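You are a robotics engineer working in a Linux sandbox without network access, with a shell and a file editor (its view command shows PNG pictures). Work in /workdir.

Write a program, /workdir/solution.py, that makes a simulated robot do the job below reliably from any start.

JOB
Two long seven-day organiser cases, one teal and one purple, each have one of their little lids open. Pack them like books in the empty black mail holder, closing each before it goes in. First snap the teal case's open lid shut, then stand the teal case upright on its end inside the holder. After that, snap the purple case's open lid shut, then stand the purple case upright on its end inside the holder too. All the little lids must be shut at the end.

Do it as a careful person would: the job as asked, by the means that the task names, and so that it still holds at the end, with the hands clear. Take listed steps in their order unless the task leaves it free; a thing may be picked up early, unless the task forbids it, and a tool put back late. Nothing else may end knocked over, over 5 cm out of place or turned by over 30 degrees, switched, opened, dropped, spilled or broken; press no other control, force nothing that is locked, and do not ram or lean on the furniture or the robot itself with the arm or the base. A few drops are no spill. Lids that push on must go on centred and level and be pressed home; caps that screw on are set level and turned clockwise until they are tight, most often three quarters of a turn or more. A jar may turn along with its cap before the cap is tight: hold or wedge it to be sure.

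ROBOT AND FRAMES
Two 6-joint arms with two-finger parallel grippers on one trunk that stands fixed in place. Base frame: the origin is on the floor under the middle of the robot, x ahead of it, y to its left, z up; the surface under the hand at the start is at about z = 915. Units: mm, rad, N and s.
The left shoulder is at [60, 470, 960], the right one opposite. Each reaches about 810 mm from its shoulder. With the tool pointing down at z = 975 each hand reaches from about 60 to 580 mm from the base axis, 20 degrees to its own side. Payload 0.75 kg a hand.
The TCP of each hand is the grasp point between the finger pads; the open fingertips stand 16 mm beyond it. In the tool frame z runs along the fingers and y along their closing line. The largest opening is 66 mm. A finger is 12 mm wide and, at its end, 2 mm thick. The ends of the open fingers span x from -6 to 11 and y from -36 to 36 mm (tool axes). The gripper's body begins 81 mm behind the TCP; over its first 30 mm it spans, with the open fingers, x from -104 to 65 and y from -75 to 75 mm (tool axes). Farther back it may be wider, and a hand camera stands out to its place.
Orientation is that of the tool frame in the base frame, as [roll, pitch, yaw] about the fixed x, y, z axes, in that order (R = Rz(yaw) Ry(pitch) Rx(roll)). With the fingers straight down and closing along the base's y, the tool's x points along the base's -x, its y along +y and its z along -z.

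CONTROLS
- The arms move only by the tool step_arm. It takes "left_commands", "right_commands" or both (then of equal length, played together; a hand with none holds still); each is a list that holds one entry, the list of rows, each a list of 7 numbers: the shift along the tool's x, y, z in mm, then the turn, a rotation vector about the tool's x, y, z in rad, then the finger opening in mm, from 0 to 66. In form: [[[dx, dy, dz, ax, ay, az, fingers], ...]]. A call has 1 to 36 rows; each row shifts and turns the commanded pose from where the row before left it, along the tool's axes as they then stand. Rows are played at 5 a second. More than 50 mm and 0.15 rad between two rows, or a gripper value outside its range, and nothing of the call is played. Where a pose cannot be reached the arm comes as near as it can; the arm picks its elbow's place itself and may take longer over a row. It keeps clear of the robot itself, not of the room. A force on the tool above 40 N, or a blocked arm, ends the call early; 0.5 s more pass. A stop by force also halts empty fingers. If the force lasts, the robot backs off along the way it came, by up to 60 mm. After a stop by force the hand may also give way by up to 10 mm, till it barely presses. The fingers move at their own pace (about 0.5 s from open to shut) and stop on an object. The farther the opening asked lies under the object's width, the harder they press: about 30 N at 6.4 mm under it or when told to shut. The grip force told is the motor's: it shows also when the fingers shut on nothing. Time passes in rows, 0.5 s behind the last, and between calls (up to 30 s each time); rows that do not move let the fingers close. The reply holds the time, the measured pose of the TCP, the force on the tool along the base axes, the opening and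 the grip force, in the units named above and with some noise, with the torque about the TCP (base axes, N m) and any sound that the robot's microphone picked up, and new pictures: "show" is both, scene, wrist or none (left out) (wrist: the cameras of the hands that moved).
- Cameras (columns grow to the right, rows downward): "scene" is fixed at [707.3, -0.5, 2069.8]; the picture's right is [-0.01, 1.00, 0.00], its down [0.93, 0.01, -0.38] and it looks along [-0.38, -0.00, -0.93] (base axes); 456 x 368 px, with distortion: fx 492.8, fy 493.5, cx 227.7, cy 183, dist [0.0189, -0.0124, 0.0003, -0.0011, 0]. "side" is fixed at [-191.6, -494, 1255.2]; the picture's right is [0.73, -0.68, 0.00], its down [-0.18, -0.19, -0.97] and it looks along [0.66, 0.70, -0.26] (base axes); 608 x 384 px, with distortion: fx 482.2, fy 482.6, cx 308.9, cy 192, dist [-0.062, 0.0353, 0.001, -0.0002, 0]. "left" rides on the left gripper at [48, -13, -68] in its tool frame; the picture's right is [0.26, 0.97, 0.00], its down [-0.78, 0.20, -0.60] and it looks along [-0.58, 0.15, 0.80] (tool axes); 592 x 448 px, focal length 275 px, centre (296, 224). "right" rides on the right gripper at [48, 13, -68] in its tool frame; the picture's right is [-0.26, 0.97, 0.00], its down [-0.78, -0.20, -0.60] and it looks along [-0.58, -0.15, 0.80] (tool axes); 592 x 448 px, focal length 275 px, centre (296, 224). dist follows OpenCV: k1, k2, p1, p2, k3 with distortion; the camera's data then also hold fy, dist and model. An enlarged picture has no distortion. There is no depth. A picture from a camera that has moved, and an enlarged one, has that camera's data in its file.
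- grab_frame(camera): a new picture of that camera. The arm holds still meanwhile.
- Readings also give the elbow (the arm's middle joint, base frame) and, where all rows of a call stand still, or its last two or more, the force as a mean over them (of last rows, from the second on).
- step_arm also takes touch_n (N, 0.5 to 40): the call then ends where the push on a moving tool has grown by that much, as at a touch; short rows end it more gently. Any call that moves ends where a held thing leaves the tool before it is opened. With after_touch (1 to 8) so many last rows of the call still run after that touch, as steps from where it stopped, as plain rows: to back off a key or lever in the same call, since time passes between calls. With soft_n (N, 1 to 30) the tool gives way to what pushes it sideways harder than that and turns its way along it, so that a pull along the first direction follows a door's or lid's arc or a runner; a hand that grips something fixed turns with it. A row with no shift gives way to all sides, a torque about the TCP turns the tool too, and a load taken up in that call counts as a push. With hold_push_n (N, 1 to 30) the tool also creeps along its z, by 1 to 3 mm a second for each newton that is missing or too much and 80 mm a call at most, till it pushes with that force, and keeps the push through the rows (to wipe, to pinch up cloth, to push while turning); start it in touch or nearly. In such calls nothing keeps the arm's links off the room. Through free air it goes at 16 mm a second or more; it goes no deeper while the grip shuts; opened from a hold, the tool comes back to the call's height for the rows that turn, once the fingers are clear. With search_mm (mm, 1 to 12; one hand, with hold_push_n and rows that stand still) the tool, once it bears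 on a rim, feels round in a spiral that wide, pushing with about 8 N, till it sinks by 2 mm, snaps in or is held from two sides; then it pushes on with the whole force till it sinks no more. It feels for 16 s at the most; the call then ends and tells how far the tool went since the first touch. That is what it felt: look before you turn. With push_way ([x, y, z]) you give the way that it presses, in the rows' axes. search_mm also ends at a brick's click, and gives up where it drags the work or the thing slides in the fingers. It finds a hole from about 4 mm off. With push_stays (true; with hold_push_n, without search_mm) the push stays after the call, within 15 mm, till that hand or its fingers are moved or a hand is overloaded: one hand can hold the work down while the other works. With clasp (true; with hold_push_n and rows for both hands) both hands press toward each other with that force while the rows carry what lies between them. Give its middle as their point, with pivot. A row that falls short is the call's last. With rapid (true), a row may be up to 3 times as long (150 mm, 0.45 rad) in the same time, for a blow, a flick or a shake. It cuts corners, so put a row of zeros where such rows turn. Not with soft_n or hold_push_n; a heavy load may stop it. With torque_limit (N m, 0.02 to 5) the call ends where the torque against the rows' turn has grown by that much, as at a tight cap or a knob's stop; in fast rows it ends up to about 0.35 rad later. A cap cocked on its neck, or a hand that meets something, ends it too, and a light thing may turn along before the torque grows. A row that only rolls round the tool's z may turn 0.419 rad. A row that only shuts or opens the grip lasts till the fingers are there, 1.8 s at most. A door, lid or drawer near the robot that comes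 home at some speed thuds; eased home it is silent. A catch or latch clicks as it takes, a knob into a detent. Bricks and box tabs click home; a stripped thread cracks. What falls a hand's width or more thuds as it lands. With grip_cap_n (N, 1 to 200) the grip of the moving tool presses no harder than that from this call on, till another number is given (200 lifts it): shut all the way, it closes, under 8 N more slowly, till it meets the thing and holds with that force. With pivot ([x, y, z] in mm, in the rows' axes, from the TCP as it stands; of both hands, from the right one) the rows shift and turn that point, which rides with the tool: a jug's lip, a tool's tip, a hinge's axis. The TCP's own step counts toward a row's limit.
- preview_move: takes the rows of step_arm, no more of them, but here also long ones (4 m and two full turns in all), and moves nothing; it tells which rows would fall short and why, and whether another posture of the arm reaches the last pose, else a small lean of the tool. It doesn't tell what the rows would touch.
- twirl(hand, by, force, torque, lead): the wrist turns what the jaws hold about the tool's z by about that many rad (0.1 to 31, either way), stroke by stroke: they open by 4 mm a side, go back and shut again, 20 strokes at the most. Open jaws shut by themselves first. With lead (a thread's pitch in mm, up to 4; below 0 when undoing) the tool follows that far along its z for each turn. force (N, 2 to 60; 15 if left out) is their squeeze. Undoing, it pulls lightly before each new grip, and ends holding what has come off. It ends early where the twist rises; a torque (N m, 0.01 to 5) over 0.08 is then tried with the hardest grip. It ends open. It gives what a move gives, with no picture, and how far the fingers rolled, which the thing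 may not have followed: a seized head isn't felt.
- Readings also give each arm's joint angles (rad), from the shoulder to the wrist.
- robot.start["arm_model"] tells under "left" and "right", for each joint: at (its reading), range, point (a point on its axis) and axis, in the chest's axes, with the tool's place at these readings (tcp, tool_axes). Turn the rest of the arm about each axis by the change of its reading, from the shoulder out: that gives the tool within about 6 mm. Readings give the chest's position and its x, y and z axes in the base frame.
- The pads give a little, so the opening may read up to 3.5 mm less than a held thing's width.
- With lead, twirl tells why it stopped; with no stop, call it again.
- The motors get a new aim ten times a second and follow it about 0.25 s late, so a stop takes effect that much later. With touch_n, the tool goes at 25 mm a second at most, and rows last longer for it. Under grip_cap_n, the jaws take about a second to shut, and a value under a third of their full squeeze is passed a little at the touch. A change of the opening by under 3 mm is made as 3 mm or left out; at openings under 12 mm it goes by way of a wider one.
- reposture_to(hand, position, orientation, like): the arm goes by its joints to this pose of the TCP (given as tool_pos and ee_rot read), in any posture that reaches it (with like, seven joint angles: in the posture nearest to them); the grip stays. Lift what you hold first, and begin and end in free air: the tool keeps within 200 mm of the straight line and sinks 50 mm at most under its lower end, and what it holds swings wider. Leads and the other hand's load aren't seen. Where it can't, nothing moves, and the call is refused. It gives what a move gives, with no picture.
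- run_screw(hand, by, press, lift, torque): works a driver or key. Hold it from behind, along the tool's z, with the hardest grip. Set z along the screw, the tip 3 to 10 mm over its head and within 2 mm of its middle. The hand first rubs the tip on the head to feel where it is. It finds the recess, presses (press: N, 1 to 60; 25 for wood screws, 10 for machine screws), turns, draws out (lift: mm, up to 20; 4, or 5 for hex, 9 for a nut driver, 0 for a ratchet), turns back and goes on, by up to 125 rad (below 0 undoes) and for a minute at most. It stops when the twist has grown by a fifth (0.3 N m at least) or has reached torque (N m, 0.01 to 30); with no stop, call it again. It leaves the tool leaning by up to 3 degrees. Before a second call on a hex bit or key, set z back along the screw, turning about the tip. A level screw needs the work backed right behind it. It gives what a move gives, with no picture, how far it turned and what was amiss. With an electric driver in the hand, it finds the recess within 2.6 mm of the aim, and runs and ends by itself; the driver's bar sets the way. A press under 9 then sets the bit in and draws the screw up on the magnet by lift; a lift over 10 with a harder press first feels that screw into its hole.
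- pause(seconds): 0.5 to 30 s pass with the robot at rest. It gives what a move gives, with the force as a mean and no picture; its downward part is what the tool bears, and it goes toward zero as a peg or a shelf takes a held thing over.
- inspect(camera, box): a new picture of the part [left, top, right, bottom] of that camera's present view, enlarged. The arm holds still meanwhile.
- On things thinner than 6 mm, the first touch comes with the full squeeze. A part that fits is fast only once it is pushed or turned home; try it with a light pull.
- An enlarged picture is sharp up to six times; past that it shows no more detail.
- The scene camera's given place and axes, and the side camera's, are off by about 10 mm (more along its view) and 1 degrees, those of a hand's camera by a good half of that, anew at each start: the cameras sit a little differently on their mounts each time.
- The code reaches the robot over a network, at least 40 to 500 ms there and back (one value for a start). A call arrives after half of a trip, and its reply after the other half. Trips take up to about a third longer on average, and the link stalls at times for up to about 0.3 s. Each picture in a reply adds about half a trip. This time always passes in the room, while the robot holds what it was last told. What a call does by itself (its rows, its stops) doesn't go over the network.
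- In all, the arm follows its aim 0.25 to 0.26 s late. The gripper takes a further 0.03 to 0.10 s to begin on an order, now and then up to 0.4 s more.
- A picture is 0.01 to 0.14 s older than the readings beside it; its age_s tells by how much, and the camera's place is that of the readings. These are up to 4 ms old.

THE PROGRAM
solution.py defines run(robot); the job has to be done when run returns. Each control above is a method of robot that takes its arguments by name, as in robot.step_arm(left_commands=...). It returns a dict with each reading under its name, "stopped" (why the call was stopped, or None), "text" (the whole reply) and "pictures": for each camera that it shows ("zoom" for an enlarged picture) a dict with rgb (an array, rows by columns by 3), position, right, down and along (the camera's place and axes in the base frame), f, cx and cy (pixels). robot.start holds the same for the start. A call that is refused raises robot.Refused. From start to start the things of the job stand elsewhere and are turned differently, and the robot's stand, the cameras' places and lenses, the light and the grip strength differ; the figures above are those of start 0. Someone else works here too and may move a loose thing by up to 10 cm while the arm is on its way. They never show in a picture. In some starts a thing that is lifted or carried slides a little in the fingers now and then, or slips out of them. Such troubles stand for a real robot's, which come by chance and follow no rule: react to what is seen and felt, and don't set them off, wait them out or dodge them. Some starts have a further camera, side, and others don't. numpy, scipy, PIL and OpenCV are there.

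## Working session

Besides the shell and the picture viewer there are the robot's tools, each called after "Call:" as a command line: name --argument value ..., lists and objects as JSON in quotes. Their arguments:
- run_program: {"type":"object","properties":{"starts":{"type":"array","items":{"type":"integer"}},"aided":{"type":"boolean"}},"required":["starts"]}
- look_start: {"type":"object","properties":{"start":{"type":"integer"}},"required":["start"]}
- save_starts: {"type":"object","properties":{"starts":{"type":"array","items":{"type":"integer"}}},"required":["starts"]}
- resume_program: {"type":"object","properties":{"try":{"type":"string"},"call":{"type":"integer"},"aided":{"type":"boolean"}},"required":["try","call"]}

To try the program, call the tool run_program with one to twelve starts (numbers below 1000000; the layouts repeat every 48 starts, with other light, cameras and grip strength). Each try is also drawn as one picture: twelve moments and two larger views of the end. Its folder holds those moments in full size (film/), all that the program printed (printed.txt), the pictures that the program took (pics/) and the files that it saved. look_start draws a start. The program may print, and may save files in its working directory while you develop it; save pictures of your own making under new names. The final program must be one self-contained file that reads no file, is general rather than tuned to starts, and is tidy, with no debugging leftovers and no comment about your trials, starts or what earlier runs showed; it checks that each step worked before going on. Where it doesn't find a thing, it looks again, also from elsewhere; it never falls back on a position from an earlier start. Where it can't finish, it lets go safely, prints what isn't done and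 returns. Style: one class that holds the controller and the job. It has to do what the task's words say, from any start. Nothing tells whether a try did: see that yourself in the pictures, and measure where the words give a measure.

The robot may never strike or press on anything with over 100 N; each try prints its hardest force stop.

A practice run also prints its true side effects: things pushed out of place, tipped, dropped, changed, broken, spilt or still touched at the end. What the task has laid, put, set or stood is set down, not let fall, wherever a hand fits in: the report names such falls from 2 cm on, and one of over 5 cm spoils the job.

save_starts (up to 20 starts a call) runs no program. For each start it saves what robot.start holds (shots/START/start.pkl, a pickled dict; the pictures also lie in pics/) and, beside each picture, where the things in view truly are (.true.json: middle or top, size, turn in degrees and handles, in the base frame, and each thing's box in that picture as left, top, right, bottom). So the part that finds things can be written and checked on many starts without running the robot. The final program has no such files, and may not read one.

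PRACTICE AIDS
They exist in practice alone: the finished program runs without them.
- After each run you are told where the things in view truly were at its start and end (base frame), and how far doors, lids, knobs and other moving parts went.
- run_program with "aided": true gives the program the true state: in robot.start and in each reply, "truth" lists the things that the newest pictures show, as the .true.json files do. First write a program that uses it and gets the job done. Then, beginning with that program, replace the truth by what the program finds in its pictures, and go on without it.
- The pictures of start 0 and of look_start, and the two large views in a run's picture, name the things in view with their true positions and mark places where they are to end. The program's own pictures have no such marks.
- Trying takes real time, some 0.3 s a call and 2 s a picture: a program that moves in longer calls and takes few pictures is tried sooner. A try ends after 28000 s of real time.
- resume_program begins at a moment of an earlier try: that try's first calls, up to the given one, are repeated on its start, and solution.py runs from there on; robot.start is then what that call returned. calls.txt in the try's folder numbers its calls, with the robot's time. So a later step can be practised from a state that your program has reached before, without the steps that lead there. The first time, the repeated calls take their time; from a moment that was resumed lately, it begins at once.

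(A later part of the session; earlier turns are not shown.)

Call:
run_program --starts '[336,337,338,339,340,341,342,343,344,345,346,347]' --aided false

```text
start 336: the program ran to its end; ended at 314 s after 215 calls; force stops 0; side effects: none; picture: runs/017_start336/film.png
truly, at the start (base frame, mm): wednesday lid middle [382.0, -46.0, 971.0], turned to 70.0 degrees (shut 0.0, open 110.0); pill organiser middle [385.0, -34.0, 928.0], turned 166.0 degrees; mail holder top [375.0, 120.0, 919.0], turned 0.0 degrees; spare friday lid middle [332.0, -143.0, 971.0], turned to 70.0 degrees (shut 0.0, open 110.0); pill organiser middle [400.0, -130.0, 928.0], turned 180.0 degrees; mail holder middle [375.0, 120.0, 1040.0], turned 0.0 degrees; spare saturday lid middle [298.0, -122.0, 943.0], turned to -0.0 degrees (shut 0.0, open 110.0); spare thursday lid middle [366.0, -122.0, 943.0], turned to -0.0 degrees (shut 0.0, open 110.0); saturday lid middle [288.0, -2.0, 943.0], turned to -0.0 degrees (shut 0.0, open 110.0); thursday lid middle [354.0, -18.0, 943.0], turned to -0.0 degrees (shut 0.0, open 110.0); friday lid middle [321.0, -10.0, 943.0], turned to -0.0 degrees (shut 0.0, open 110.0); spare wednesday lid middle [400.0, -122.0, 943.0], turned to -0.0 degrees (shut 0.0, open 110.0); tuesday lid middle [420.0, -34.0, 943.0], turned to -0.0 degrees (shut 0.0, open 110.0); monday lid middle [453.0, -43.0, 943.0], turned to -0.0 degrees (shut 0.0, open 110.0); spare tuesday lid middle [434.0, -122.0, 943.0], turned to -0.0 degrees (shut 0.0, open 110.0); sunday lid middle [486.0, -51.0, 943.0], turned to -0.0 degrees (shut 0.0, open 110.0)
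truly, at the end (base frame, mm): wednesday lid middle [437.0, 113.0, 1038.0], turned to 0.0 degrees (shut 0.0, open 110.0); pill organiser middle [431.0, 130.0, 1038.0], turned 90.0 degrees; mail holder top [375.0, 120.0, 919.0], turned 0.0 degrees; spare friday lid middle [345.0, 112.0, 1106.0], turned to 0.0 degrees (shut 0.0, open 110.0); pill organiser middle [337.0, 128.0, 1038.0], turned 90.0 degrees; spare saturday lid middle [345.0, 112.0, 1140.0], turned to 0.0 degrees (shut 0.0, open 110.0); spare thursday lid middle [345.0, 112.0, 1072.0], turned to 0.0 degrees (shut 0.0, open 110.0); spare wednesday lid middle [345.0, 112.0, 1038.0], turned to 0.0 degrees (shut 0.0, open 110.0)
truly, parts that move: wednesday lid turns from 0 (shut) to 110 (open) degrees: 70 at the start, -0 to 70 on the way, 0 at the end; spare friday lid turns from 0 (shut) to 110 (open) degrees: 70 at the start, -0 to 70 on the way, 0 at the end; spare saturday lid turns from 0 (shut) to 110 (open) degrees: -0 at the start, -0 to -0 on the way, 0 at the end; spare thursday lid turns from 0 (shut) to 110 (open) degrees: -0 at the start, -0 to -0 on the way, 0 at the end; saturday lid turns from 0 (shut) to 110 (open) degrees: -0 at the start, -0 to -0 on the way, 0 at the end; thursday lid turns from 0 (shut) to 110 (open) degrees: -0 at the start, -0 to -0 on the way, 0 at the end; friday lid turns from 0 (shut) to 110 (open) degrees: -0 at the start, -0 to -0 on the way, 0 at the end; spare wednesday lid turns from 0 (shut) to 110 (open) degrees: -0 at the start, -0 to -0 on the way, 0 at the end

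start 337: the program ran to its end; ended at 624 s after 326 calls; force stops 0; side effects: none; picture: runs/017_start337/film.png
truly, at the start (base frame, mm): wednesday lid middle [515.0, 84.0, 971.0], turned to 70.0 degrees (shut 0.0, open 110.0); pill organiser middle [508.0, 95.0, 928.0], turned -151.0 degrees; mail holder top [392.0, 138.0, 919.0], turned 45.0 degrees; spare friday lid middle [570.0, 22.0, 971.0], turned to 70.0 degrees (shut 0.0, open 110.0); pill organiser middle [555.0, -46.0, 928.0], turned 67.0 degrees; mail holder middle [392.0, 138.0, 1040.0], turned 45.0 degrees; saturday lid middle [415.0, 53.0, 943.0], turned to -0.0 degrees (shut 0.0, open 110.0); friday lid middle [445.0, 69.0, 943.0], turned to -0.0 degrees (shut 0.0, open 110.0); thursday lid middle [475.0, 86.0, 943.0], turned to -0.0 degrees (shut 0.0, open 110.0); spare sunday lid middle [523.0, -143.0, 943.0], turned to -0.0 degrees (shut 0.0, open 110.0); spare monday lid middle [536.0, -112.0, 943.0], turned to -0.0 degrees (shut 0.0, open 110.0); tuesday lid middle [534.0, 119.0, 943.0], turned to -0.0 degrees (shut 0.0, open 110.0); spare tuesday lid middle [549.0, -80.0, 943.0], turned to -0.0 degrees (shut 0.0, open 110.0); spare wednesday lid middle [563.0, -49.0, 943.0], turned to -0.0 degrees (shut 0.0, open 110.0); monday lid middle [564.0, 136.0, 943.0], turned to -0.0 degrees (shut 0.0, open 110.0); spare thursday lid middle [576.0, -18.0, 943.0], turned to -0.0 degrees (shut 0.0, open 110.0)
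truly, at the end (base frame, mm): wednesday lid middle [413.0, 148.0, 1038.0], turned to 0.0 degrees (shut 0.0, open 110.0); pill organiser middle [404.0, 163.0, 1038.0], turned 141.0 degrees; mail holder top [392.0, 138.0, 919.0], turned 45.0 degrees; spare friday lid middle [375.0, 102.0, 970.0], turned to 0.0 degrees (shut 0.0, open 110.0); pill organiser middle [378.0, 120.0, 1038.0], turned -38.0 degrees; spare monday lid middle [375.0, 102.0, 1106.0], turned to 0.0 degrees (shut 0.0, open 110.0); spare sunday lid middle [375.0, 102.0, 1140.0], turned to 0.0 degrees (shut 0.0, open 110.0); spare tuesday lid middle [375.0, 102.0, 1072.0], turned to 0.0 degrees (shut 0.0, open 110.0); spare wednesday lid middle [375.0, 102.0, 1038.0], turned to 0.0 degrees (shut 0.0, open 110.0); spare thursday lid middle [375.0, 102.0, 1004.0], turned to 0.0 degrees (shut 0.0, open 110.0)
truly, parts that move: wednesday lid turns from 0 (shut) to 110 (open) degrees: 70 at the start, -0 to 70 on the way, 0 at the end; spare friday lid turns from 0 (shut) to 110 (open) degrees: 70 at the start, -0 to 70 on the way, 0 at the end; saturday lid turns from 0 (shut) to 110 (open) degrees: -0 at the start, -0 to -0 on the way, 0 at the end; friday lid turns from 0 (shut) to 110 (open) degrees: -0 at the start, -0 to -0 on the way, -0 at the end; thursday lid turns from 0 (shut) to 110 (open) degrees: -0 at the start, -0 to -0 on the way, 0 at the end; spare sunday lid turns from 0 (shut) to 110 (open) degrees: -0 at the start, -0 to -0 on the way, 0 at the end; spare monday lid turns from 0 (shut) to 110 (open) degrees: -0 at the start, -0 to -0 on the way, 0 at the end; tuesday lid turns from 0 (shut) to 110 (open) degrees: -0 at the start, -0 to -0 on the way, 0 at the end
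setback: the teal case is not seen where it should be

start 338: the program ran to its end; ended at 642 s after 369 calls; force stops 5, the hardest at 42 N; side effects: none; picture: runs/017_start338/film.png
truly, at the start (base frame, mm): wednesday lid middle [449.0, 206.0, 971.0], turned to 70.0 degrees (shut 0.0, open 110.0); pill organiser middle [440.0, 215.0, 928.0], turned -134.0 degrees; mail holder top [251.0, 279.0, 919.0], turned 45.0 degrees; spare friday lid middle [406.0, 63.0, 971.0], turned to 70.0 degrees (shut 0.0, open 110.0); pill organiser middle [445.0, 120.0, 928.0], turned -135.0 degrees; mail holder middle [251.0, 279.0, 1040.0], turned 45.0 degrees; tuesday lid middle [457.0, 245.0, 943.0], turned to -0.0 degrees (shut 0.0, open 110.0); monday lid middle [481.0, 270.0, 943.0], turned to -0.0 degrees (shut 0.0, open 110.0); thursday lid middle [410.0, 196.0, 943.0], turned to -0.0 degrees (shut 0.0, open 110.0); sunday lid middle [504.0, 295.0, 943.0], turned to -0.0 degrees (shut 0.0, open 110.0); supper plan note middle [491.0, 576.0, 1100.0], turned -45.0 degrees; friday lid middle [387.0, 171.0, 943.0], turned to -0.0 degrees (shut 0.0, open 110.0); leaf magnet middle [488.0, 573.0, 1213.0], turned -45.0 degrees; saturday lid middle [364.0, 147.0, 943.0], turned to -0.0 degrees (shut 0.0, open 110.0); spare sunday lid middle [512.0, 198.0, 943.0], turned to -0.0 degrees (shut 0.0, open 110.0); spare monday lid middle [488.0, 174.0, 943.0], turned to -0.0 degrees (shut 0.0, open 110.0)
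truly, at the end (base frame, mm): wednesday lid middle [296.0, 298.0, 1038.0], turned to 0.0 degrees (shut 0.0, open 110.0); pill organiser middle [294.0, 315.0, 1038.0], turned 103.0 degrees; mail holder top [251.0, 279.0, 919.0], turned 45.0 degrees; spare friday lid middle [398.0, 65.0, 971.0], turned to 72.4 degrees (shut 0.0, open 110.0); pill organiser middle [437.0, 122.0, 928.0], turned -136.0 degrees; mail holder middle [251.0, 279.0, 1040.0], turned 45.0 degrees; monday lid middle [296.0, 298.0, 1106.0], turned to 0.0 degrees (shut 0.0, open 110.0); sunday lid middle [296.0, 298.0, 1140.0], turned to 0.0 degrees (shut 0.0, open 110.0); tuesday lid middle [296.0, 298.0, 1072.0], turned to 0.0 degrees (shut 0.0, open 110.0); thursday lid middle [296.0, 298.0, 1004.0], turned to 0.0 degrees (shut 0.0, open 110.0); friday lid middle [296.0, 298.0, 970.0], turned to 0.0 degrees (shut 0.0, open 110.0); saturday lid middle [296.0, 298.0, 936.0], turned to 0.0 degrees (shut 0.0, open 110.0)
truly, parts that move: wednesday lid turns from 0 (shut) to 110 (open) degrees: 70 at the start, -0 to 70 on the way, 0 at the end; spare friday lid turns from 0 (shut) to 110 (open) degrees: 70 at the start, 69.9 to 72.6 on the way, 72.4 at the end; tuesday lid turns from 0 (shut) to 110 (open) degrees: -0 at the start, -0 to -0 on the way, 0 at the end; monday lid turns from 0 (shut) to 110 (open) degrees: -0 at the start, -0 to -0 on the way, 0 at the end; thursday lid turns from 0 (shut) to 110 (open) degrees: -0 at the start, -0 to -0 on the way, 0 at the end; sunday lid turns from 0 (shut) to 110 (open) degrees: -0 at the start, -0 to -0 on the way, 0 at the end; friday lid turns from 0 (shut) to 110 (open) degrees: -0 at the start, -0 to -0 on the way, 0 at the end; saturday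 lid turns from 0 (shut) to 110 (open) degrees: -0 at the start, -0 to -0 on the way, 0 at the end
setback: the left arm has met something
setback: the left arm has met something
setback: the left arm has met something
setback: the left arm has met something
setback: the left arm has met something
not done: a lid of the purple case is open
not done: the purple case doesn't stand in the holder

start 339: the program ran to its end; ended at 407 s after 237 calls; force stops 0; side effects: none; picture: runs/017_start339/film.png
truly, at the start (base frame, mm): wednesday lid middle [522.0, -87.0, 971.0], turned to 70.0 degrees (shut 0.0, open 110.0); pill organiser middle [523.0, -74.0, 928.0], turned 175.0 degrees; mail holder top [375.0, 16.0, 919.0], turned 2.0 degrees; spare friday lid middle [311.0, -250.0, 971.0], turned to 70.0 degrees (shut 0.0, open 110.0); pill organiser middle [376.0, -225.0, 928.0], turned -170.0 degrees; mail holder middle [375.0, 16.0, 1040.0], turned 2.0 degrees; sun lotion tube middle [405.0, -365.0, 965.0], turned -155.0 degrees; hand cream tube middle [470.0, -345.0, 982.0], turned -165.0 degrees; spare thursday lid middle [341.0, -223.0, 943.0], turned to -0.0 degrees (shut 0.0, open 110.0); spare saturday lid middle [274.0, -235.0, 943.0], turned to -0.0 degrees (shut 0.0, open 110.0); spare wednesday lid middle [374.0, -217.0, 943.0], turned to -0.0 degrees (shut 0.0, open 110.0); craft glue bottle middle [455.0, -450.0, 990.0], turned 180.0 degrees; spare tuesday lid middle [408.0, -211.0, 943.0], turned to -0.0 degrees (shut 0.0, open 110.0); saturday lid middle [422.0, -57.0, 943.0], turned to -0.0 degrees (shut 0.0, open 110.0); spare monday lid middle [441.0, -205.0, 943.0], turned to -0.0 degrees (shut 0.0, open 110.0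); friday lid middle [456.0, -60.0, 943.0], turned to -0.0 degrees (shut 0.0, open 110.0)
truly, at the end (base frame, mm): wednesday lid middle [435.0, 10.0, 1038.0], turned to 0.0 degrees (shut 0.0, open 110.0); pill organiser middle [429.0, 26.0, 1038.0], turned 91.0 degrees; mail holder top [374.0, 14.0, 919.0], turned 3.0 degrees; spare friday lid middle [344.0, 4.0, 1106.0], turned to 0.0 degrees (shut 0.0, open 110.0); pill organiser middle [335.0, 19.0, 1038.0], turned 91.0 degrees
truly, parts that move: wednesday lid turns from 0 (shut) to 110 (open) degrees: 70 at the start, -0 to 70.1 on the way, 0 at the end; spare friday lid turns from 0 (shut) to 110 (open) degrees: 70 at the start, -0 to 70 on the way, 0 at the end; spare thursday lid turns from 0 (shut) to 110 (open) degrees: -0 at the start, -0 to -0 on the way, 0 at the end; spare saturday lid turns from 0 (shut) to 110 (open) degrees: -0 at the start, -0 to -0 on the way, 0 at the end; spare wednesday lid turns from 0 (shut) to 110 (open) degrees: -0 at the start, -0 to -0 on the way, 0 at the end; spare tuesday lid turns from 0 (shut) to 110 (open) degrees: -0 at the start, -0 to -0 on the way, 0 at the end; saturday lid turns from 0 (shut) to 110 (open) degrees: -0 at the start, -0 to -0 on the way, 0 at the end; spare monday lid turns from 0 (shut) to 110 (open) degrees: -0 at the start, -0 to -0 on the way, 0 at the end

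start 340: the simulator could not run this start; take another

start 341: the program ran to its end; ended at 692 s after 416 calls; force stops 3, the hardest at 40 N; side effects: none; picture: runs/017_start341/film.png
truly, at the start (base frame, mm): wednesday lid middle [432.0, 162.0, 971.0], turned to 70.0 degrees (shut 0.0, open 110.0); pill organiser middle [421.0, 168.0, 928.0], turned -118.0 degrees; mail holder top [286.0, 244.0, 919.0], turned 45.0 degrees; spare friday lid middle [487.0, 49.0, 971.0], turned to 70.0 degrees (shut 0.0, open 110.0); pill organiser middle [517.0, 111.0, 928.0], turned -126.0 degrees; mail holder middle [286.0, 244.0, 1040.0], turned 45.0 degrees; thursday lid middle [397.0, 142.0, 943.0], turned to -0.0 degrees (shut 0.0, open 110.0); friday lid middle [381.0, 112.0, 943.0], turned to -0.0 degrees (shut 0.0, open 110.0); tuesday lid middle [430.0, 201.0, 943.0], turned to -0.0 degrees (shut 0.0, open 110.0); saturday lid middle [365.0, 82.0, 943.0], turned to -0.0 degrees (shut 0.0, open 110.0); monday lid middle [446.0, 231.0, 943.0], turned to -0.0 degrees (shut 0.0, open 110.0); sunday lid middle [462.0, 261.0, 943.0], turned to -0.0 degrees (shut 0.0, open 110.0); spare thursday lid middle [490.0, 88.0, 943.0], turned to -0.0 degrees (shut 0.0, open 110.0); spare saturday lid middle [450.0, 33.0, 943.0], turned to -0.0 degrees (shut 0.0, open 110.0); spare wednesday lid middle [510.0, 116.0, 943.0], turned to -0.0 degrees (shut 0.0, open 110.0); spare tuesday lid middle [530.0, 143.0, 943.0], turned to -0.0 degrees (shut 0.0, open 110.0)
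truly, at the end (base frame, mm): wednesday lid middle [249.0, 195.0, 1038.0], turned to 0.0 degrees (shut 0.0, open 110.0); pill organiser middle [237.0, 208.0, 1038.0], turned 139.0 degrees; spare friday lid middle [336.0, 273.0, 970.0], turned to 0.0 degrees (shut 0.0, open 110.0); pill organiser middle [334.0, 290.0, 1038.0], turned -39.0 degrees; friday lid middle [249.0, 195.0, 1106.0], turned to 0.0 degrees (shut 0.0, open 110.0); saturday lid middle [249.0, 195.0, 1140.0], turned to 0.0 degrees (shut 0.0, open 110.0); thursday lid middle [249.0, 195.0, 1072.0], turned to 0.0 degrees (shut 0.0, open 110.0); tuesday lid middle [249.0, 195.0, 1004.0], turned to 0.0 degrees (shut 0.0, open 110.0); mail holder middle [286.0, 244.0, 1040.0], turned 45.0 degrees; monday lid middle [249.0, 195.0, 970.0], turned to 0.0 degrees (shut 0.0, open 110.0); sunday lid middle [249.0, 195.0, 936.0], turned to 0.0 degrees (shut 0.0, open 110.0); spare monday lid middle [336.0, 273.0, 1106.0], turned to 0.0 degrees (shut 0.0, open 110.0); spare sunday lid middle [336.0, 273.0, 1140.0], turned to 0.0 degrees (shut 0.0, open 110.0); spare tuesday lid middle [336.0, 273.0, 1072.0], turned to 0.0 degrees (shut 0.0, open 110.0); spare wednesday lid middle [336.0, 273.0, 1038.0], turned to 0.0 degrees (shut 0.0, open 110.0); spare thursday lid middle [336.0, 273.0, 1004.0], turned to 0.0 degrees (shut 0.0, open 110.0)
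truly, parts that move: wednesday lid turns from 0 (shut) to 110 (open) degrees: 70 at the start, -0 to 70 on the way, 0 at the end; spare friday lid turns from 0 (shut) to 110 (open) degrees: 70 at the start, -0 to 70 on the way, 0 at the end; thursday lid turns from 0 (shut) to 110 (open) degrees: -0 at the start, -0 to -0 on the way, 0 at the end; friday lid turns from 0 (shut) to 110 (open) degrees: -0 at the start, -0 to -0 on the way, 0 at the end; tuesday lid turns from 0 (shut) to 110 (open) degrees: -0 at the start, -0 to -0 on the way, 0 at the end; saturday lid turns from 0 (shut) to 110 (open) degrees: -0 at the start, -0 to -0 on the way, 0 at the end; monday lid turns from 0 (shut) to 110 (open) degrees: -0 at the start, -0 to -0 on the way, 0 at the end; sunday lid turns from 0 (shut) to 110 (open) degrees: -0 at the start, -0 to -0 on the way, 0 at the end
setback: the right arm has met something
setback: the right arm has met something
setback: the right arm has met something
setback: the purple case is not seen where it should be

start 342: the program ran to its end; ended at 375 s after 252 calls; force stops 0; side effects: none; picture: runs/017_start342/film.png
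truly, at the start (base frame, mm): wednesday lid middle [499.0, -115.0, 971.0], turned to 70.0 degrees (shut 0.0, open 110.0); pill organiser middle [495.0, -127.0, 928.0], turned -18.0 degrees; mail holder top [375.0, 20.0, 919.0], turned 0.0 degrees; spare friday lid middle [365.0, -239.0, 971.0], turned to 70.0 degrees (shut 0.0, open 110.0); pill organiser middle [434.0, -239.0, 928.0], turned 169.0 degrees; sun lotion tube middle [405.0, -365.0, 965.0], turned -155.0 degrees; craft glue bottle middle [455.0, -450.0, 990.0], turned 180.0 degrees; hand cream tube middle [470.0, -345.0, 982.0], turned -165.0 degrees; spare thursday lid middle [402.0, -225.0, 943.0], turned to -0.0 degrees (shut 0.0, open 110.0); spare saturday lid middle [335.0, -212.0, 943.0], turned to -0.0 degrees (shut 0.0, open 110.0); spare wednesday lid middle [435.0, -231.0, 943.0], turned to -0.0 degrees (shut 0.0, open 110.0); spare tuesday lid middle [469.0, -237.0, 943.0], turned to -0.0 degrees (shut 0.0, open 110.0); spare monday lid middle [502.0, -244.0, 943.0], turned to -0.0 degrees (shut 0.0, open 110.0); spare sunday lid middle [536.0, -250.0, 943.0], turned to -0.0 degrees (shut 0.0, open 110.0); supplement bottle middle [580.0, -465.0, 970.0], turned 180.0 degrees; powder jar middle [605.0, -375.0, 982.0], turned -120.0 degrees
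truly, at the end (base frame, mm): wednesday lid middle [428.0, 10.0, 1038.0], turned to 0.0 degrees (shut 0.0, open 110.0); pill organiser middle [436.0, 26.0, 1038.0], turned -88.0 degrees; spare friday lid middle [347.0, 11.0, 1106.0], turned to 0.0 degrees (shut 0.0, open 110.0); pill organiser middle [338.0, 26.0, 1038.0], turned 89.0 degrees
truly, parts that move: wednesday lid turns from 0 (shut) to 110 (open) degrees: 70 at the start, -0 to 70 on the way, 0 at the end; spare friday lid turns from 0 (shut) to 110 (open) degrees: 70 at the start, -0 to 70 on the way, 0 at the end; spare thursday lid turns from 0 (shut) to 110 (open) degrees: -0 at the start, -0 to -0 on the way, 0 at the end; spare saturday lid turns from 0 (shut) to 110 (open) degrees: -0 at the start, -0 to -0 on the way, -0 at the end; spare wednesday lid turns from 0 (shut) to 110 (open) degrees: -0 at the start, -0 to -0 on the way, 0 at the end; spare tuesday lid turns from 0 (shut) to 110 (open) degrees: -0 at the start, -0 to -0 on the way, 0 at the end; spare monday lid turns from 0 (shut) to 110 (open) degrees: -0 at the start, -0 to -0 on the way, 0 at the end; spare sunday lid turns from 0 (shut) to 110 (open) degrees: -0 at the start, -0 to -0 on the way, 0 at the end
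setback: the teal case is not seen where it should be
setback: the purple case is not seen where it should be

start 343: the simulator could not run this start; take another

start 344: the program ran to its end; ended at 445 s after 289 calls; force stops 0; side effects: none; picture: runs/017_start344/film.png
truly, at the start (base frame, mm): wednesday lid middle [312.0, 169.0, 971.0], turned to 70.0 degrees (shut 0.0, open 110.0); pill organiser middle [304.0, 178.0, 928.0], turned -138.0 degrees; mail holder top [216.0, 244.0, 919.0], turned 45.0 degrees; spare friday lid middle [321.0, 30.0, 971.0], turned to 70.0 degrees (shut 0.0, open 110.0); pill organiser middle [380.0, 67.0, 928.0], turned -158.0 degrees; mail holder middle [216.0, 244.0, 1040.0], turned 45.0 degrees; monday lid middle [349.0, 230.0, 943.0], turned to -0.0 degrees (shut 0.0, open 110.0); sunday lid middle [375.0, 252.0, 943.0], turned to -0.0 degrees (shut 0.0, open 110.0); tuesday lid middle [324.0, 207.0, 943.0], turned to -0.0 degrees (shut 0.0, open 110.0); thursday lid middle [273.0, 162.0, 943.0], turned to -0.0 degrees (shut 0.0, open 110.0); friday lid middle [248.0, 139.0, 943.0], turned to -0.0 degrees (shut 0.0, open 110.0); saturday lid middle [223.0, 116.0, 943.0], turned to -0.0 degrees (shut 0.0, open 110.0); supper plan note middle [456.0, 541.0, 1100.0], turned -45.0 degrees; plumber magnet middle [596.0, 398.0, 1185.0], turned -45.0 degrees; pizza magnet middle [592.0, 401.0, 1105.0], turned -45.0 degrees; spare wednesday lid middle [377.0, 75.0, 943.0], turned to -0.0 degrees (shut 0.0, open 110.0)
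truly, at the end (base frame, mm): wednesday lid middle [258.0, 288.0, 1038.0], turned to 0.0 degrees (shut 0.0, open 110.0); pill organiser middle [263.0, 271.0, 1038.0], turned -42.0 degrees; mail holder top [216.0, 244.0, 919.0], turned 45.0 degrees; spare friday lid middle [179.0, 195.0, 1106.0], turned to 0.0 degrees (shut 0.0, open 110.0); pill organiser middle [165.0, 206.0, 1038.0], turned 141.0 degrees; spare saturday lid middle [179.0, 195.0, 1140.0], turned to 0.0 degrees (shut 0.0, open 110.0); spare thursday lid middle [179.0, 195.0, 1072.0], turned to 0.0 degrees (shut 0.0, open 110.0); spare wednesday lid middle [179.0, 195.0, 1038.0], turned to 0.0 degrees (shut 0.0, open 110.0); spare tuesday lid middle [179.0, 195.0, 1004.0], turned to 0.0 degrees (shut 0.0, open 110.0); mail holder middle [216.0, 244.0, 1040.0], turned 45.0 degrees; spare monday lid middle [179.0, 195.0, 970.0], turned to 0.0 degrees (shut 0.0, open 110.0); monday lid middle [258.0, 288.0, 1106.0], turned to 0.0 degrees (shut 0.0, open 110.0); sunday lid middle [258.0, 288.0, 1140.0], turned to 0.0 degrees (shut 0.0, open 110.0); tuesday lid middle [258.0, 288.0, 1072.0], turned to 0.0 degrees (shut 0.0, open 110.0); spare sunday lid middle [179.0, 195.0, 936.0], turned to 0.0 degrees (shut 0.0, open 110.0); thursday lid middle [258.0, 288.0, 1004.0], turned to 0.0 degrees (shut 0.0, open 110.0)
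truly, parts that move: wednesday lid turns from 0 (shut) to 110 (open) degrees: 70 at the start, -0 to 70 on the way, 0 at the end; spare friday lid turns from 0 (shut) to 110 (open) degrees: 70 at the start, -0 to 70 on the way, 0 at the end; monday lid turns from 0 (shut) to 110 (open) degrees: -0 at the start, -0 to -0 on the way, 0 at the end; sunday lid turns from 0 (shut) to 110 (open) degrees: -0 at the start, -0 to -0 on the way, 0 at the end; tuesday lid turns from 0 (shut) to 110 (open) degrees: -0 at the start, -0 to -0 on the way, 0 at the end; thursday lid turns from 0 (shut) to 110 (open) degrees: -0 at the start, -0 to -0 on the way, 0 at the end; friday lid turns from 0 (shut) to 110 (open) degrees: -0 at the start, -0 to -0 on the way, 0 at the end; saturday lid turns from 0 (shut) to 110 (open) degrees: -0 at the start, -0 to -0 on the way, 0 at the end

start 345: the program ran to its end; ended at 443 s after 265 calls; force stops 0; side effects: none; picture: runs/017_start345/film.png
truly, at the start (base frame, mm): wednesday lid middle [451.0, -74.0, 971.0], turned to 70.0 degrees (shut 0.0, open 110.0); pill organiser middle [455.0, -62.0, 928.0], turned 163.0 degrees; mail holder top [375.0, 70.0, 919.0], turned 0.0 degrees; spare friday lid middle [447.0, -160.0, 971.0], turned to 70.0 degrees (shut 0.0, open 110.0); pill organiser middle [378.0, -166.0, 928.0], turned -5.0 degrees; sun lotion tube middle [405.0, -315.0, 965.0], turned -155.0 degrees; spare tuesday lid middle [343.0, -171.0, 943.0], turned to -0.0 degrees (shut 0.0, open 110.0); spare monday lid middle [310.0, -168.0, 943.0], turned to -0.0 degrees (shut 0.0, open 110.0); spare wednesday lid middle [377.0, -174.0, 943.0], turned to -0.0 degrees (shut 0.0, open 110.0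); spare sunday lid middle [276.0, -165.0, 943.0], turned to -0.0 degrees (shut 0.0, open 110.0); spare thursday lid middle [411.0, -177.0, 943.0], turned to -0.0 degrees (shut 0.0, open 110.0); hand cream tube middle [470.0, -295.0, 982.0], turned -165.0 degrees; craft glue bottle middle [455.0, -400.0, 990.0], turned -180.0 degrees; spare saturday lid middle [479.0, -184.0, 943.0], turned to -0.0 degrees (shut 0.0, open 110.0); friday lid middle [393.0, -34.0, 943.0], turned to -0.0 degrees (shut 0.0, open 110.0); thursday lid middle [425.0, -44.0, 943.0], turned to -0.0 degrees (shut 0.0, open 110.0)
truly, at the end (base frame, mm): wednesday lid middle [437.0, 60.0, 1038.0], turned to 0.0 degrees (shut 0.0, open 110.0); pill organiser middle [431.0, 77.0, 1038.0], turned 90.0 degrees; spare friday lid middle [337.0, 62.0, 970.0], turned to 0.0 degrees (shut 0.0, open 110.0); pill organiser middle [345.0, 77.0, 1038.0], turned -88.0 degrees
truly, parts that move: wednesday lid turns from 0 (shut) to 110 (open) degrees: 70 at the start, -0 to 70 on the way, 0 at the end; spare friday lid turns from 0 (shut) to 110 (open) degrees: 70 at the start, -0 to 70 on the way, 0 at the end; spare tuesday lid turns from 0 (shut) to 110 (open) degrees: -0 at the start, -0 to -0 on the way, 0 at the end; spare monday lid turns from 0 (shut) to 110 (open) degrees: -0 at the start, -0 to -0 on the way, 0 at the end; spare wednesday lid turns from 0 (shut) to 110 (open) degrees: -0 at the start, -0 to -0 on the way, 0 at the end; spare sunday lid turns from 0 (shut) to 110 (open) degrees: -0 at the start, -0 to -0 on the way, -0 at the end; spare thursday lid turns from 0 (shut) to 110 (open) degrees: -0 at the start, -0 to -0 on the way, 0 at the end; spare saturday lid turns from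 0 (shut) to 110 (open) degrees: -0 at the start, -0 to -0 on the way, 0 at the end

start 346: the program ran to its end; ended at 681 s after 360 calls; force stops 0; side effects: none; picture: runs/017_start346/film.png
truly, at the start (base frame, mm): wednesday lid middle [335.0, 159.0, 971.0], turned to 70.0 degrees (shut 0.0, open 110.0); pill organiser middle [342.0, 148.0, 928.0], turned 31.0 degrees; mail holder top [251.0, 209.0, 919.0], turned 45.0 degrees; spare friday lid middle [455.0, 104.0, 971.0], turned to 70.0 degrees (shut 0.0, open 110.0); pill organiser middle [414.0, 48.0, 928.0], turned 44.0 degrees; mail holder middle [251.0, 209.0, 1040.0], turned 45.0 degrees; spare sunday lid middle [347.0, -28.0, 943.0], turned to -0.0 degrees (shut 0.0, open 110.0); spare monday lid middle [371.0, -5.0, 943.0], turned to -0.0 degrees (shut 0.0, open 110.0); friday lid middle [404.0, 175.0, 943.0], turned to -0.0 degrees (shut 0.0, open 110.0); saturday lid middle [433.0, 193.0, 943.0], turned to -0.0 degrees (shut 0.0, open 110.0); thursday lid middle [375.0, 158.0, 943.0], turned to -0.0 degrees (shut 0.0, open 110.0); spare tuesday lid middle [396.0, 19.0, 943.0], turned to -0.0 degrees (shut 0.0, open 110.0); sunday lid middle [258.0, 89.0, 943.0], turned to -0.0 degrees (shut 0.0, open 110.0); tuesday lid middle [316.0, 123.0, 943.0], turned to -0.0 degrees (shut 0.0, open 110.0); monday lid middle [287.0, 106.0, 943.0], turned to -0.0 degrees (shut 0.0, open 110.0); spare wednesday lid middle [420.0, 42.0, 943.0], turned to -0.0 degrees (shut 0.0, open 110.0)
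truly, at the end (base frame, mm): wednesday lid middle [271.0, 215.0, 1038.0], turned to -0.0 degrees (shut 0.0, open 110.0); pill organiser middle [275.0, 232.0, 1038.0], turned -31.0 degrees; spare friday lid middle [218.0, 146.0, 970.0], turned to 0.0 degrees (shut 0.0, open 110.0); pill organiser middle [215.0, 163.0, 1038.0], turned 35.0 degrees; spare sunday lid middle [218.0, 146.0, 1140.0], turned to 0.0 degrees (shut 0.0, open 110.0); spare monday lid middle [218.0, 146.0, 1106.0], turned to 0.0 degrees (shut 0.0, open 110.0); spare tuesday lid middle [218.0, 146.0, 1072.0], turned to 0.0 degrees (shut 0.0, open 110.0); spare wednesday lid middle [218.0, 146.0, 1038.0], turned to 0.0 degrees (shut 0.0, open 110.0); mail holder middle [251.0, 209.0, 1040.0], turned 45.0 degrees; sunday lid middle [271.0, 215.0, 1140.0], turned to 0.0 degrees (shut 0.0, open 110.0); monday lid middle [271.0, 215.0, 1106.0], turned to -0.0 degrees (shut 0.0, open 110.0); tuesday lid middle [271.0, 215.0, 1072.0], turned to 0.0 degrees (shut 0.0, open 110.0); spare thursday lid middle [218.0, 146.0, 1004.0], turned to 0.0 degrees (shut 0.0, open 110.0); thursday lid middle [271.0, 215.0, 1004.0], turned to 0.0 degrees (shut 0.0, open 110.0); friday lid middle [271.0, 215.0, 970.0], turned to -0.0 degrees (shut 0.0, open 110.0); spare saturday lid middle [218.0, 146.0, 936.0], turned to 0.0 degrees (shut 0.0, open 110.0)
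truly, parts that move: wednesday lid turns from 0 (shut) to 110 (open) degrees: 70 at the start, -0 to 70.1 on the way, -0 at the end; spare friday lid turns from 0 (shut) to 110 (open) degrees: 70 at the start, -0 to 70 on the way, 0 at the end; spare sunday lid turns from 0 (shut) to 110 (open) degrees: -0 at the start, -0 to -0 on the way, 0 at the end; spare monday lid turns from 0 (shut) to 110 (open) degrees: -0 at the start, -0 to -0 on the way, 0 at the end; friday lid turns from 0 (shut) to 110 (open) degrees: -0 at the start, -0 to -0 on the way, -0 at the end; saturday lid turns from 0 (shut) to 110 (open) degrees: -0 at the start, -0 to -0 on the way, 0 at the end; thursday lid turns from 0 (shut) to 110 (open) degrees: -0 at the start, -0 to -0 on the way, 0 at the end; spare tuesday lid turns from 0 (shut) to 110 (open) degrees: -0 at the start, -0 to -0 on the way, 0 at the end

start 347: the program ran to its end; ended at 701 s after 375 calls; force stops 1, the hardest at 40 N; side effects: none; picture: runs/017_start347/film.png
truly, at the start (base frame, mm): wednesday lid middle [392.0, 284.0, 971.0], turned to 70.0 degrees (shut 0.0, open 110.0); pill organiser middle [400.0, 274.0, 928.0], turned 39.0 degrees; mail holder top [216.0, 244.0, 919.0], turned 45.0 degrees; spare friday lid middle [438.0, 123.0, 971.0], turned to 70.0 degrees (shut 0.0, open 110.0); pill organiser middle [395.0, 69.0, 928.0], turned 40.0 degrees; mail holder middle [216.0, 244.0, 1040.0], turned 45.0 degrees; tuesday lid middle [379.0, 247.0, 943.0], turned to -0.0 degrees (shut 0.0, open 110.0); monday lid middle [352.0, 225.0, 943.0], turned to -0.0 degrees (shut 0.0, open 110.0); thursday lid middle [432.0, 289.0, 943.0], turned to -0.0 degrees (shut 0.0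, open 110.0); sunday lid middle [326.0, 204.0, 943.0], turned to -0.0 degrees (shut 0.0, open 110.0); friday lid middle [458.0, 310.0, 943.0], turned to -0.0 degrees (shut 0.0, open 110.0); supper plan note middle [456.0, 541.0, 1100.0], turned -45.0 degrees; saturday lid middle [485.0, 332.0, 943.0], turned to -0.0 degrees (shut 0.0, open 110.0); leaf magnet middle [453.0, 538.0, 1213.0], turned -45.0 degrees; pizza magnet middle [592.0, 401.0, 1105.0], turned -45.0 degrees; lawn magnet middle [589.0, 405.0, 1025.0], turned -45.0 degrees
truly, at the end (base frame, mm): wednesday lid middle [235.0, 247.0, 1038.0], turned to 0.0 degrees (shut 0.0, open 110.0); pill organiser middle [242.0, 263.0, 1038.0], turned 66.0 degrees; mail holder top [216.0, 244.0, 919.0], turned 45.0 degrees; spare friday lid middle [182.0, 183.0, 970.0], turned to 0.0 degrees (shut 0.0, open 110.0); pill organiser middle [183.0, 201.0, 1038.0], turned 95.0 degrees; spare monday lid middle [182.0, 183.0, 1106.0], turned to 0.0 degrees (shut 0.0, open 110.0); spare sunday lid middle [182.0, 183.0, 1140.0], turned to 0.0 degrees (shut 0.0, open 110.0); spare tuesday lid middle [182.0, 183.0, 1072.0], turned to 0.0 degrees (shut 0.0, open 110.0); spare wednesday lid middle [182.0, 183.0, 1038.0], turned to 0.0 degrees (shut 0.0, open 110.0); mail holder middle [216.0, 244.0, 1040.0], turned 45.0 degrees; monday lid middle [235.0, 247.0, 1106.0], turned to 0.0 degrees (shut 0.0, open 110.0); sunday lid middle [235.0, 247.0, 1140.0], turned to 0.0 degrees (shut 0.0, open 110.0); spare thursday lid middle [182.0, 183.0, 1004.0], turned to 0.0 degrees (shut 0.0, open 110.0); tuesday lid middle [235.0, 247.0, 1072.0], turned to 0.0 degrees (shut 0.0, open 110.0); thursday lid middle [235.0, 247.0, 1004.0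], turned to 0.0 degrees (shut 0.0, open 110.0); spare saturday lid middle [182.0, 183.0, 936.0], turned to 0.0 degrees (shut 0.0, open 110.0)
truly, parts that move: wednesday lid turns from 0 (shut) to 110 (open) degrees: 70 at the start, -0 to 70 on the way, 0 at the end; spare friday lid turns from 0 (shut) to 110 (open) degrees: 70 at the start, -0 to 70 on the way, 0 at the end; tuesday lid turns from 0 (shut) to 110 (open) degrees: -0 at the start, -0 to -0 on the way, 0 at the end; monday lid turns from 0 (shut) to 110 (open) degrees: -0 at the start, -0 to -0 on the way, 0 at the end; thursday lid turns from 0 (shut) to 110 (open) degrees: -0 at the start, -0 to -0 on the way, 0 at the end; sunday lid turns from 0 (shut) to 110 (open) degrees: -0 at the start, -0 to -0 on the way, 0 at the end; friday lid turns from 0 (shut) to 110 (open) degrees: -0 at the start, -0 to -0 on the way, 0 at the end; saturday lid turns from 0 (shut) to 110 (open) degrees: -0 at the start, -0 to -0 on the way, 0 at the end
setback: the teal case is not seen where it should be
setback: the purple case has slipped out of the fingers
setback: the right arm fell short
setback: the right arm has met something
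```

```bash
cd /workdir; grep -v "lens #" runs/017_start338/trace.txt | cut -c1-200 | awk '/shut_lid purple/{f=1} f' | head -70
```

```text
shut_lid purple #208 t=345
  stroke 0s left risk 3.0 z[-0.3  0.2 -0.9] x[ 1.   0.1 -0.2] at [-71.9 -20.3  54.5] 
   look #215 h:134/177,86/105,0/0 t:46/49,149/157,0/0 p:175/207,246/269,86/98 skew(-0 -1 -3|0.4 -1.2 5.9)
   look #221 h:0/0 t:0/0 p:63/87 skew(-0 -1 -2|0.3 -0.9 6.7)
   look #226 h:0/0 t:0/0 p:48/67 skew(-0 -1 -3|0.2 -0.8 6.8)
   press 8 #229 (2 -2 -5|-0.2 -1.7 -0.1) [7.9, -6.1, 13.8]
   press 12 #230 (0 0 -0|-0.9 0.4 -0.2) [4.6, -2.0, 17.1]
   press 16 #231 (0 -0 -0|0.1 -0.1 -0.0) [0.2, 0.1, 17.6]
   press 20 #232 (-0 0 -0|0.2 -0.1 0.2) [0.0, -0.4, 21.8]
   press 24 #233 (-0 0 -0|0.1 0.1 -0.1) [0.1, -0.8, 29.9]
   press 27 #234 (-1 1 0|0.2 0.3 0.1) [2.2, -1.0, 36.7]
     ! 235 [] stopped in row 7 (left hand): the force on the tool passed its limit at 40 N (the readings are from after the stop); the commanded pose is now the measured one
PRINT setback: the left arm has met something
back_off  #235 t=396
survey  #237 t=399
  found teal #242 True (285 328 1038|40.7 82.7 -41.8) {} PACKED 84/89,152/157 
  found purple #242 True (446 121 915|-0.0 0.1 -134.4) {5: 70, 1: 4}  230/252,240/262 
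shut_lid purple #242 t=408
  stroke 0s left risk 2.9 z[ 0.   0.3 -1. ] x[0.5 0.8 0.2] at [-67.6 -18.9  53.1] 
   look #249 h:145/187,86/105,18/19 t:65/68,148/156,0/0 p:180/202,247/270,137/159 skew(1 -1 -1|1.0 -1.1 6.0)
   look #255 h:0/0 t:0/0 p:95/109 skew(1 -0 -1|1.0 -1.2 6.4)
   look #259 h:0/0 t:0/0 p:78/90 skew(1 -0 -1|1.0 -1.2 6.6)
   press 8 #262 (5 -3 -7|-1.2 -2.0 -0.0) [7.7, -4.4, 15.5]
   press 12 #263 (-1 0 -0|-0.1 0.3 -0.4) [4.7, -2.5, 14.4]
   press 16 #264 (-2 1 -0|0.3 0.4 0.0) [5.1, -2.1, 24.7]
   press 20 #265 (-0 -0 -0|-0.1 -0.0 0.1) [5.3, -1.5, 27.0]
     ! 266 [] stopped in row 7 (left hand): the force on the tool passed its limit at 42 N (the readings are from after the stop); the commanded pose is now the measured one
PRINT setback: the left arm has met something
back_off  #266 t=452
survey  #268 t=456
  found teal #275 True (285 329 1037|40.6 82.7 -41.9) {} PACKED 81/87,152/157 
  found purple #275 True (442 122 915|-0.1 0.1 -134.6) {5: 70, 1: 4}  224/252,247/265 
shut_lid purple #275 t=466
  stroke 0s left risk 2.7 z[ 0.   0.3 -1. ] x[-0.9 -0.5 -0.1] at [-62.1 -16.6  53.8] 
   look #283 h:152/187,87/107,0/0 t:63/66,150/156,0/0 p:164/192,243/270,136/156 skew(2 -1 -0|-1.4 1.1 6.2)
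   look #287 h:0/0 t:0/0 p:67/85 skew(1 -1 -0|-1.2 1.2 6.2)
   look #292 h:0/0 t:0/0 p:68/81 skew(1 -1 -1|-0.9 1.3 6.4)
   press 8 #295 (2 -1 -5|-0.6 -1.1 0.0) [10.1, -6.1, 13.8]
   press 12 #296 (-0 -0 -0|0.0 -0.7 -0.1) [0.6, -0.2, 15.1]
   press 16 #297 (-0 0 0|-0.2 0.3 0.1) [-8.8, 6.5, 13.9]
   press 20 #298 (0 0 -0|0.0 0.2 -0.1) [-7.8, 5.2, 23.9]
     ! 299 [] stopped in row 7 (left hand): the force on the tool passed its limit at 40 N (the readings are from after the stop); the commanded pose is now the measured one
PRINT setback: the left arm has met something
back_off  #299 t=512
survey  #301 t=516
  found teal #306 True (285 328 1037|40.7 82.7 -42.0) {} PACKED 86/90,152/157 
  found purple #306 True (440 121 915|-0.0 -0.2 -135.4) {5: 70, 1: 4}  228/263,245/268 
shut_lid purple #306 t=524
  stroke 0s left risk 2.8 z[ 0.   0.3 -1. ] x[-1.  0.  0.] at [-65.  -20.   52.9] 
   look #314 h:150/190,87/107,0/0 t:63/69,151/156,0/0 p:123/151,245/269,216/254 skew(1 -1 -0|-0.4 1.6 6.1)
   look #318 h:0/0 t:0/0 p:62/90 skew(0 -1 -0|-0.6 2.0 6.5)
   look #323 h:0/0 t:0/0 p:63/94 skew(0 -1 -1|-1.2 1.9 6.4)
   press 8 #325 (2 -3 -8|-1.0 -1.6 -0.1) [9.4, -5.3, 14.7]
   press 12 #326 (-1 1 0|0.1 0.2 -0.0) [-0.9, 1.6, 13.7]
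   press 16 #327 (-0 0 -0|-0.2 0.4 0.3) [-2.8, 2.9, 16.3]
   press 20 #328 (-0 0 -0|0.2 0.1 -0.1) [-5.5, 3.7, 24.3]
     ! 329 [] stopped in row 7 (left hand): the force on the tool passed its limit at 40 N (the readings are from after the stop); the commanded pose is now the measured one
PRINT setback: the left arm has met something
back_off  #329 t=567
survey  #331 t=571
  found teal #336 True (285 328 1037|40.6 82.7 -41.9) {} PACKED 86/90,152/157 
  found purple #336 True (439 123 915|-0.0 0.1 -135.8) {5: 70, 1: 4}  239/264,249/269 
shut_lid purple #336 t=580
  stroke 0s left risk 2.7 z[ 0.   0.3 -1. ] x[-0.5  0.8  0.2] at [-68.4 -18.9  53.1] 
   look #343 h:148/189,87/107,34/56 t:62/69,150/156,0/0 p:196/225,247/269,113/133 skew(1 -0 -1|1.5 0.3 6.2)
   look #348 h:9/20 t:0/0 p:53/56 skew(1 -0 -0|1.4 0.2 6.5)
   look #354 h:6/9 t:0/0 p:48/53 skew(1 0 0|1.6 0.1 6.2)
   press 8 #357 (4 -1 -7|-0.7 -2.0 -0.4) [8.8, -6.6, 13.5]
   press 12 #358 (-1 0 -0|-0.2 -0.4 0.1) [5.3, -2.8, 15.5]
   press 16 #359 (-3 1 -1|0.4 1.0 0.4) [-2.9, 1.7, 19.1]
```

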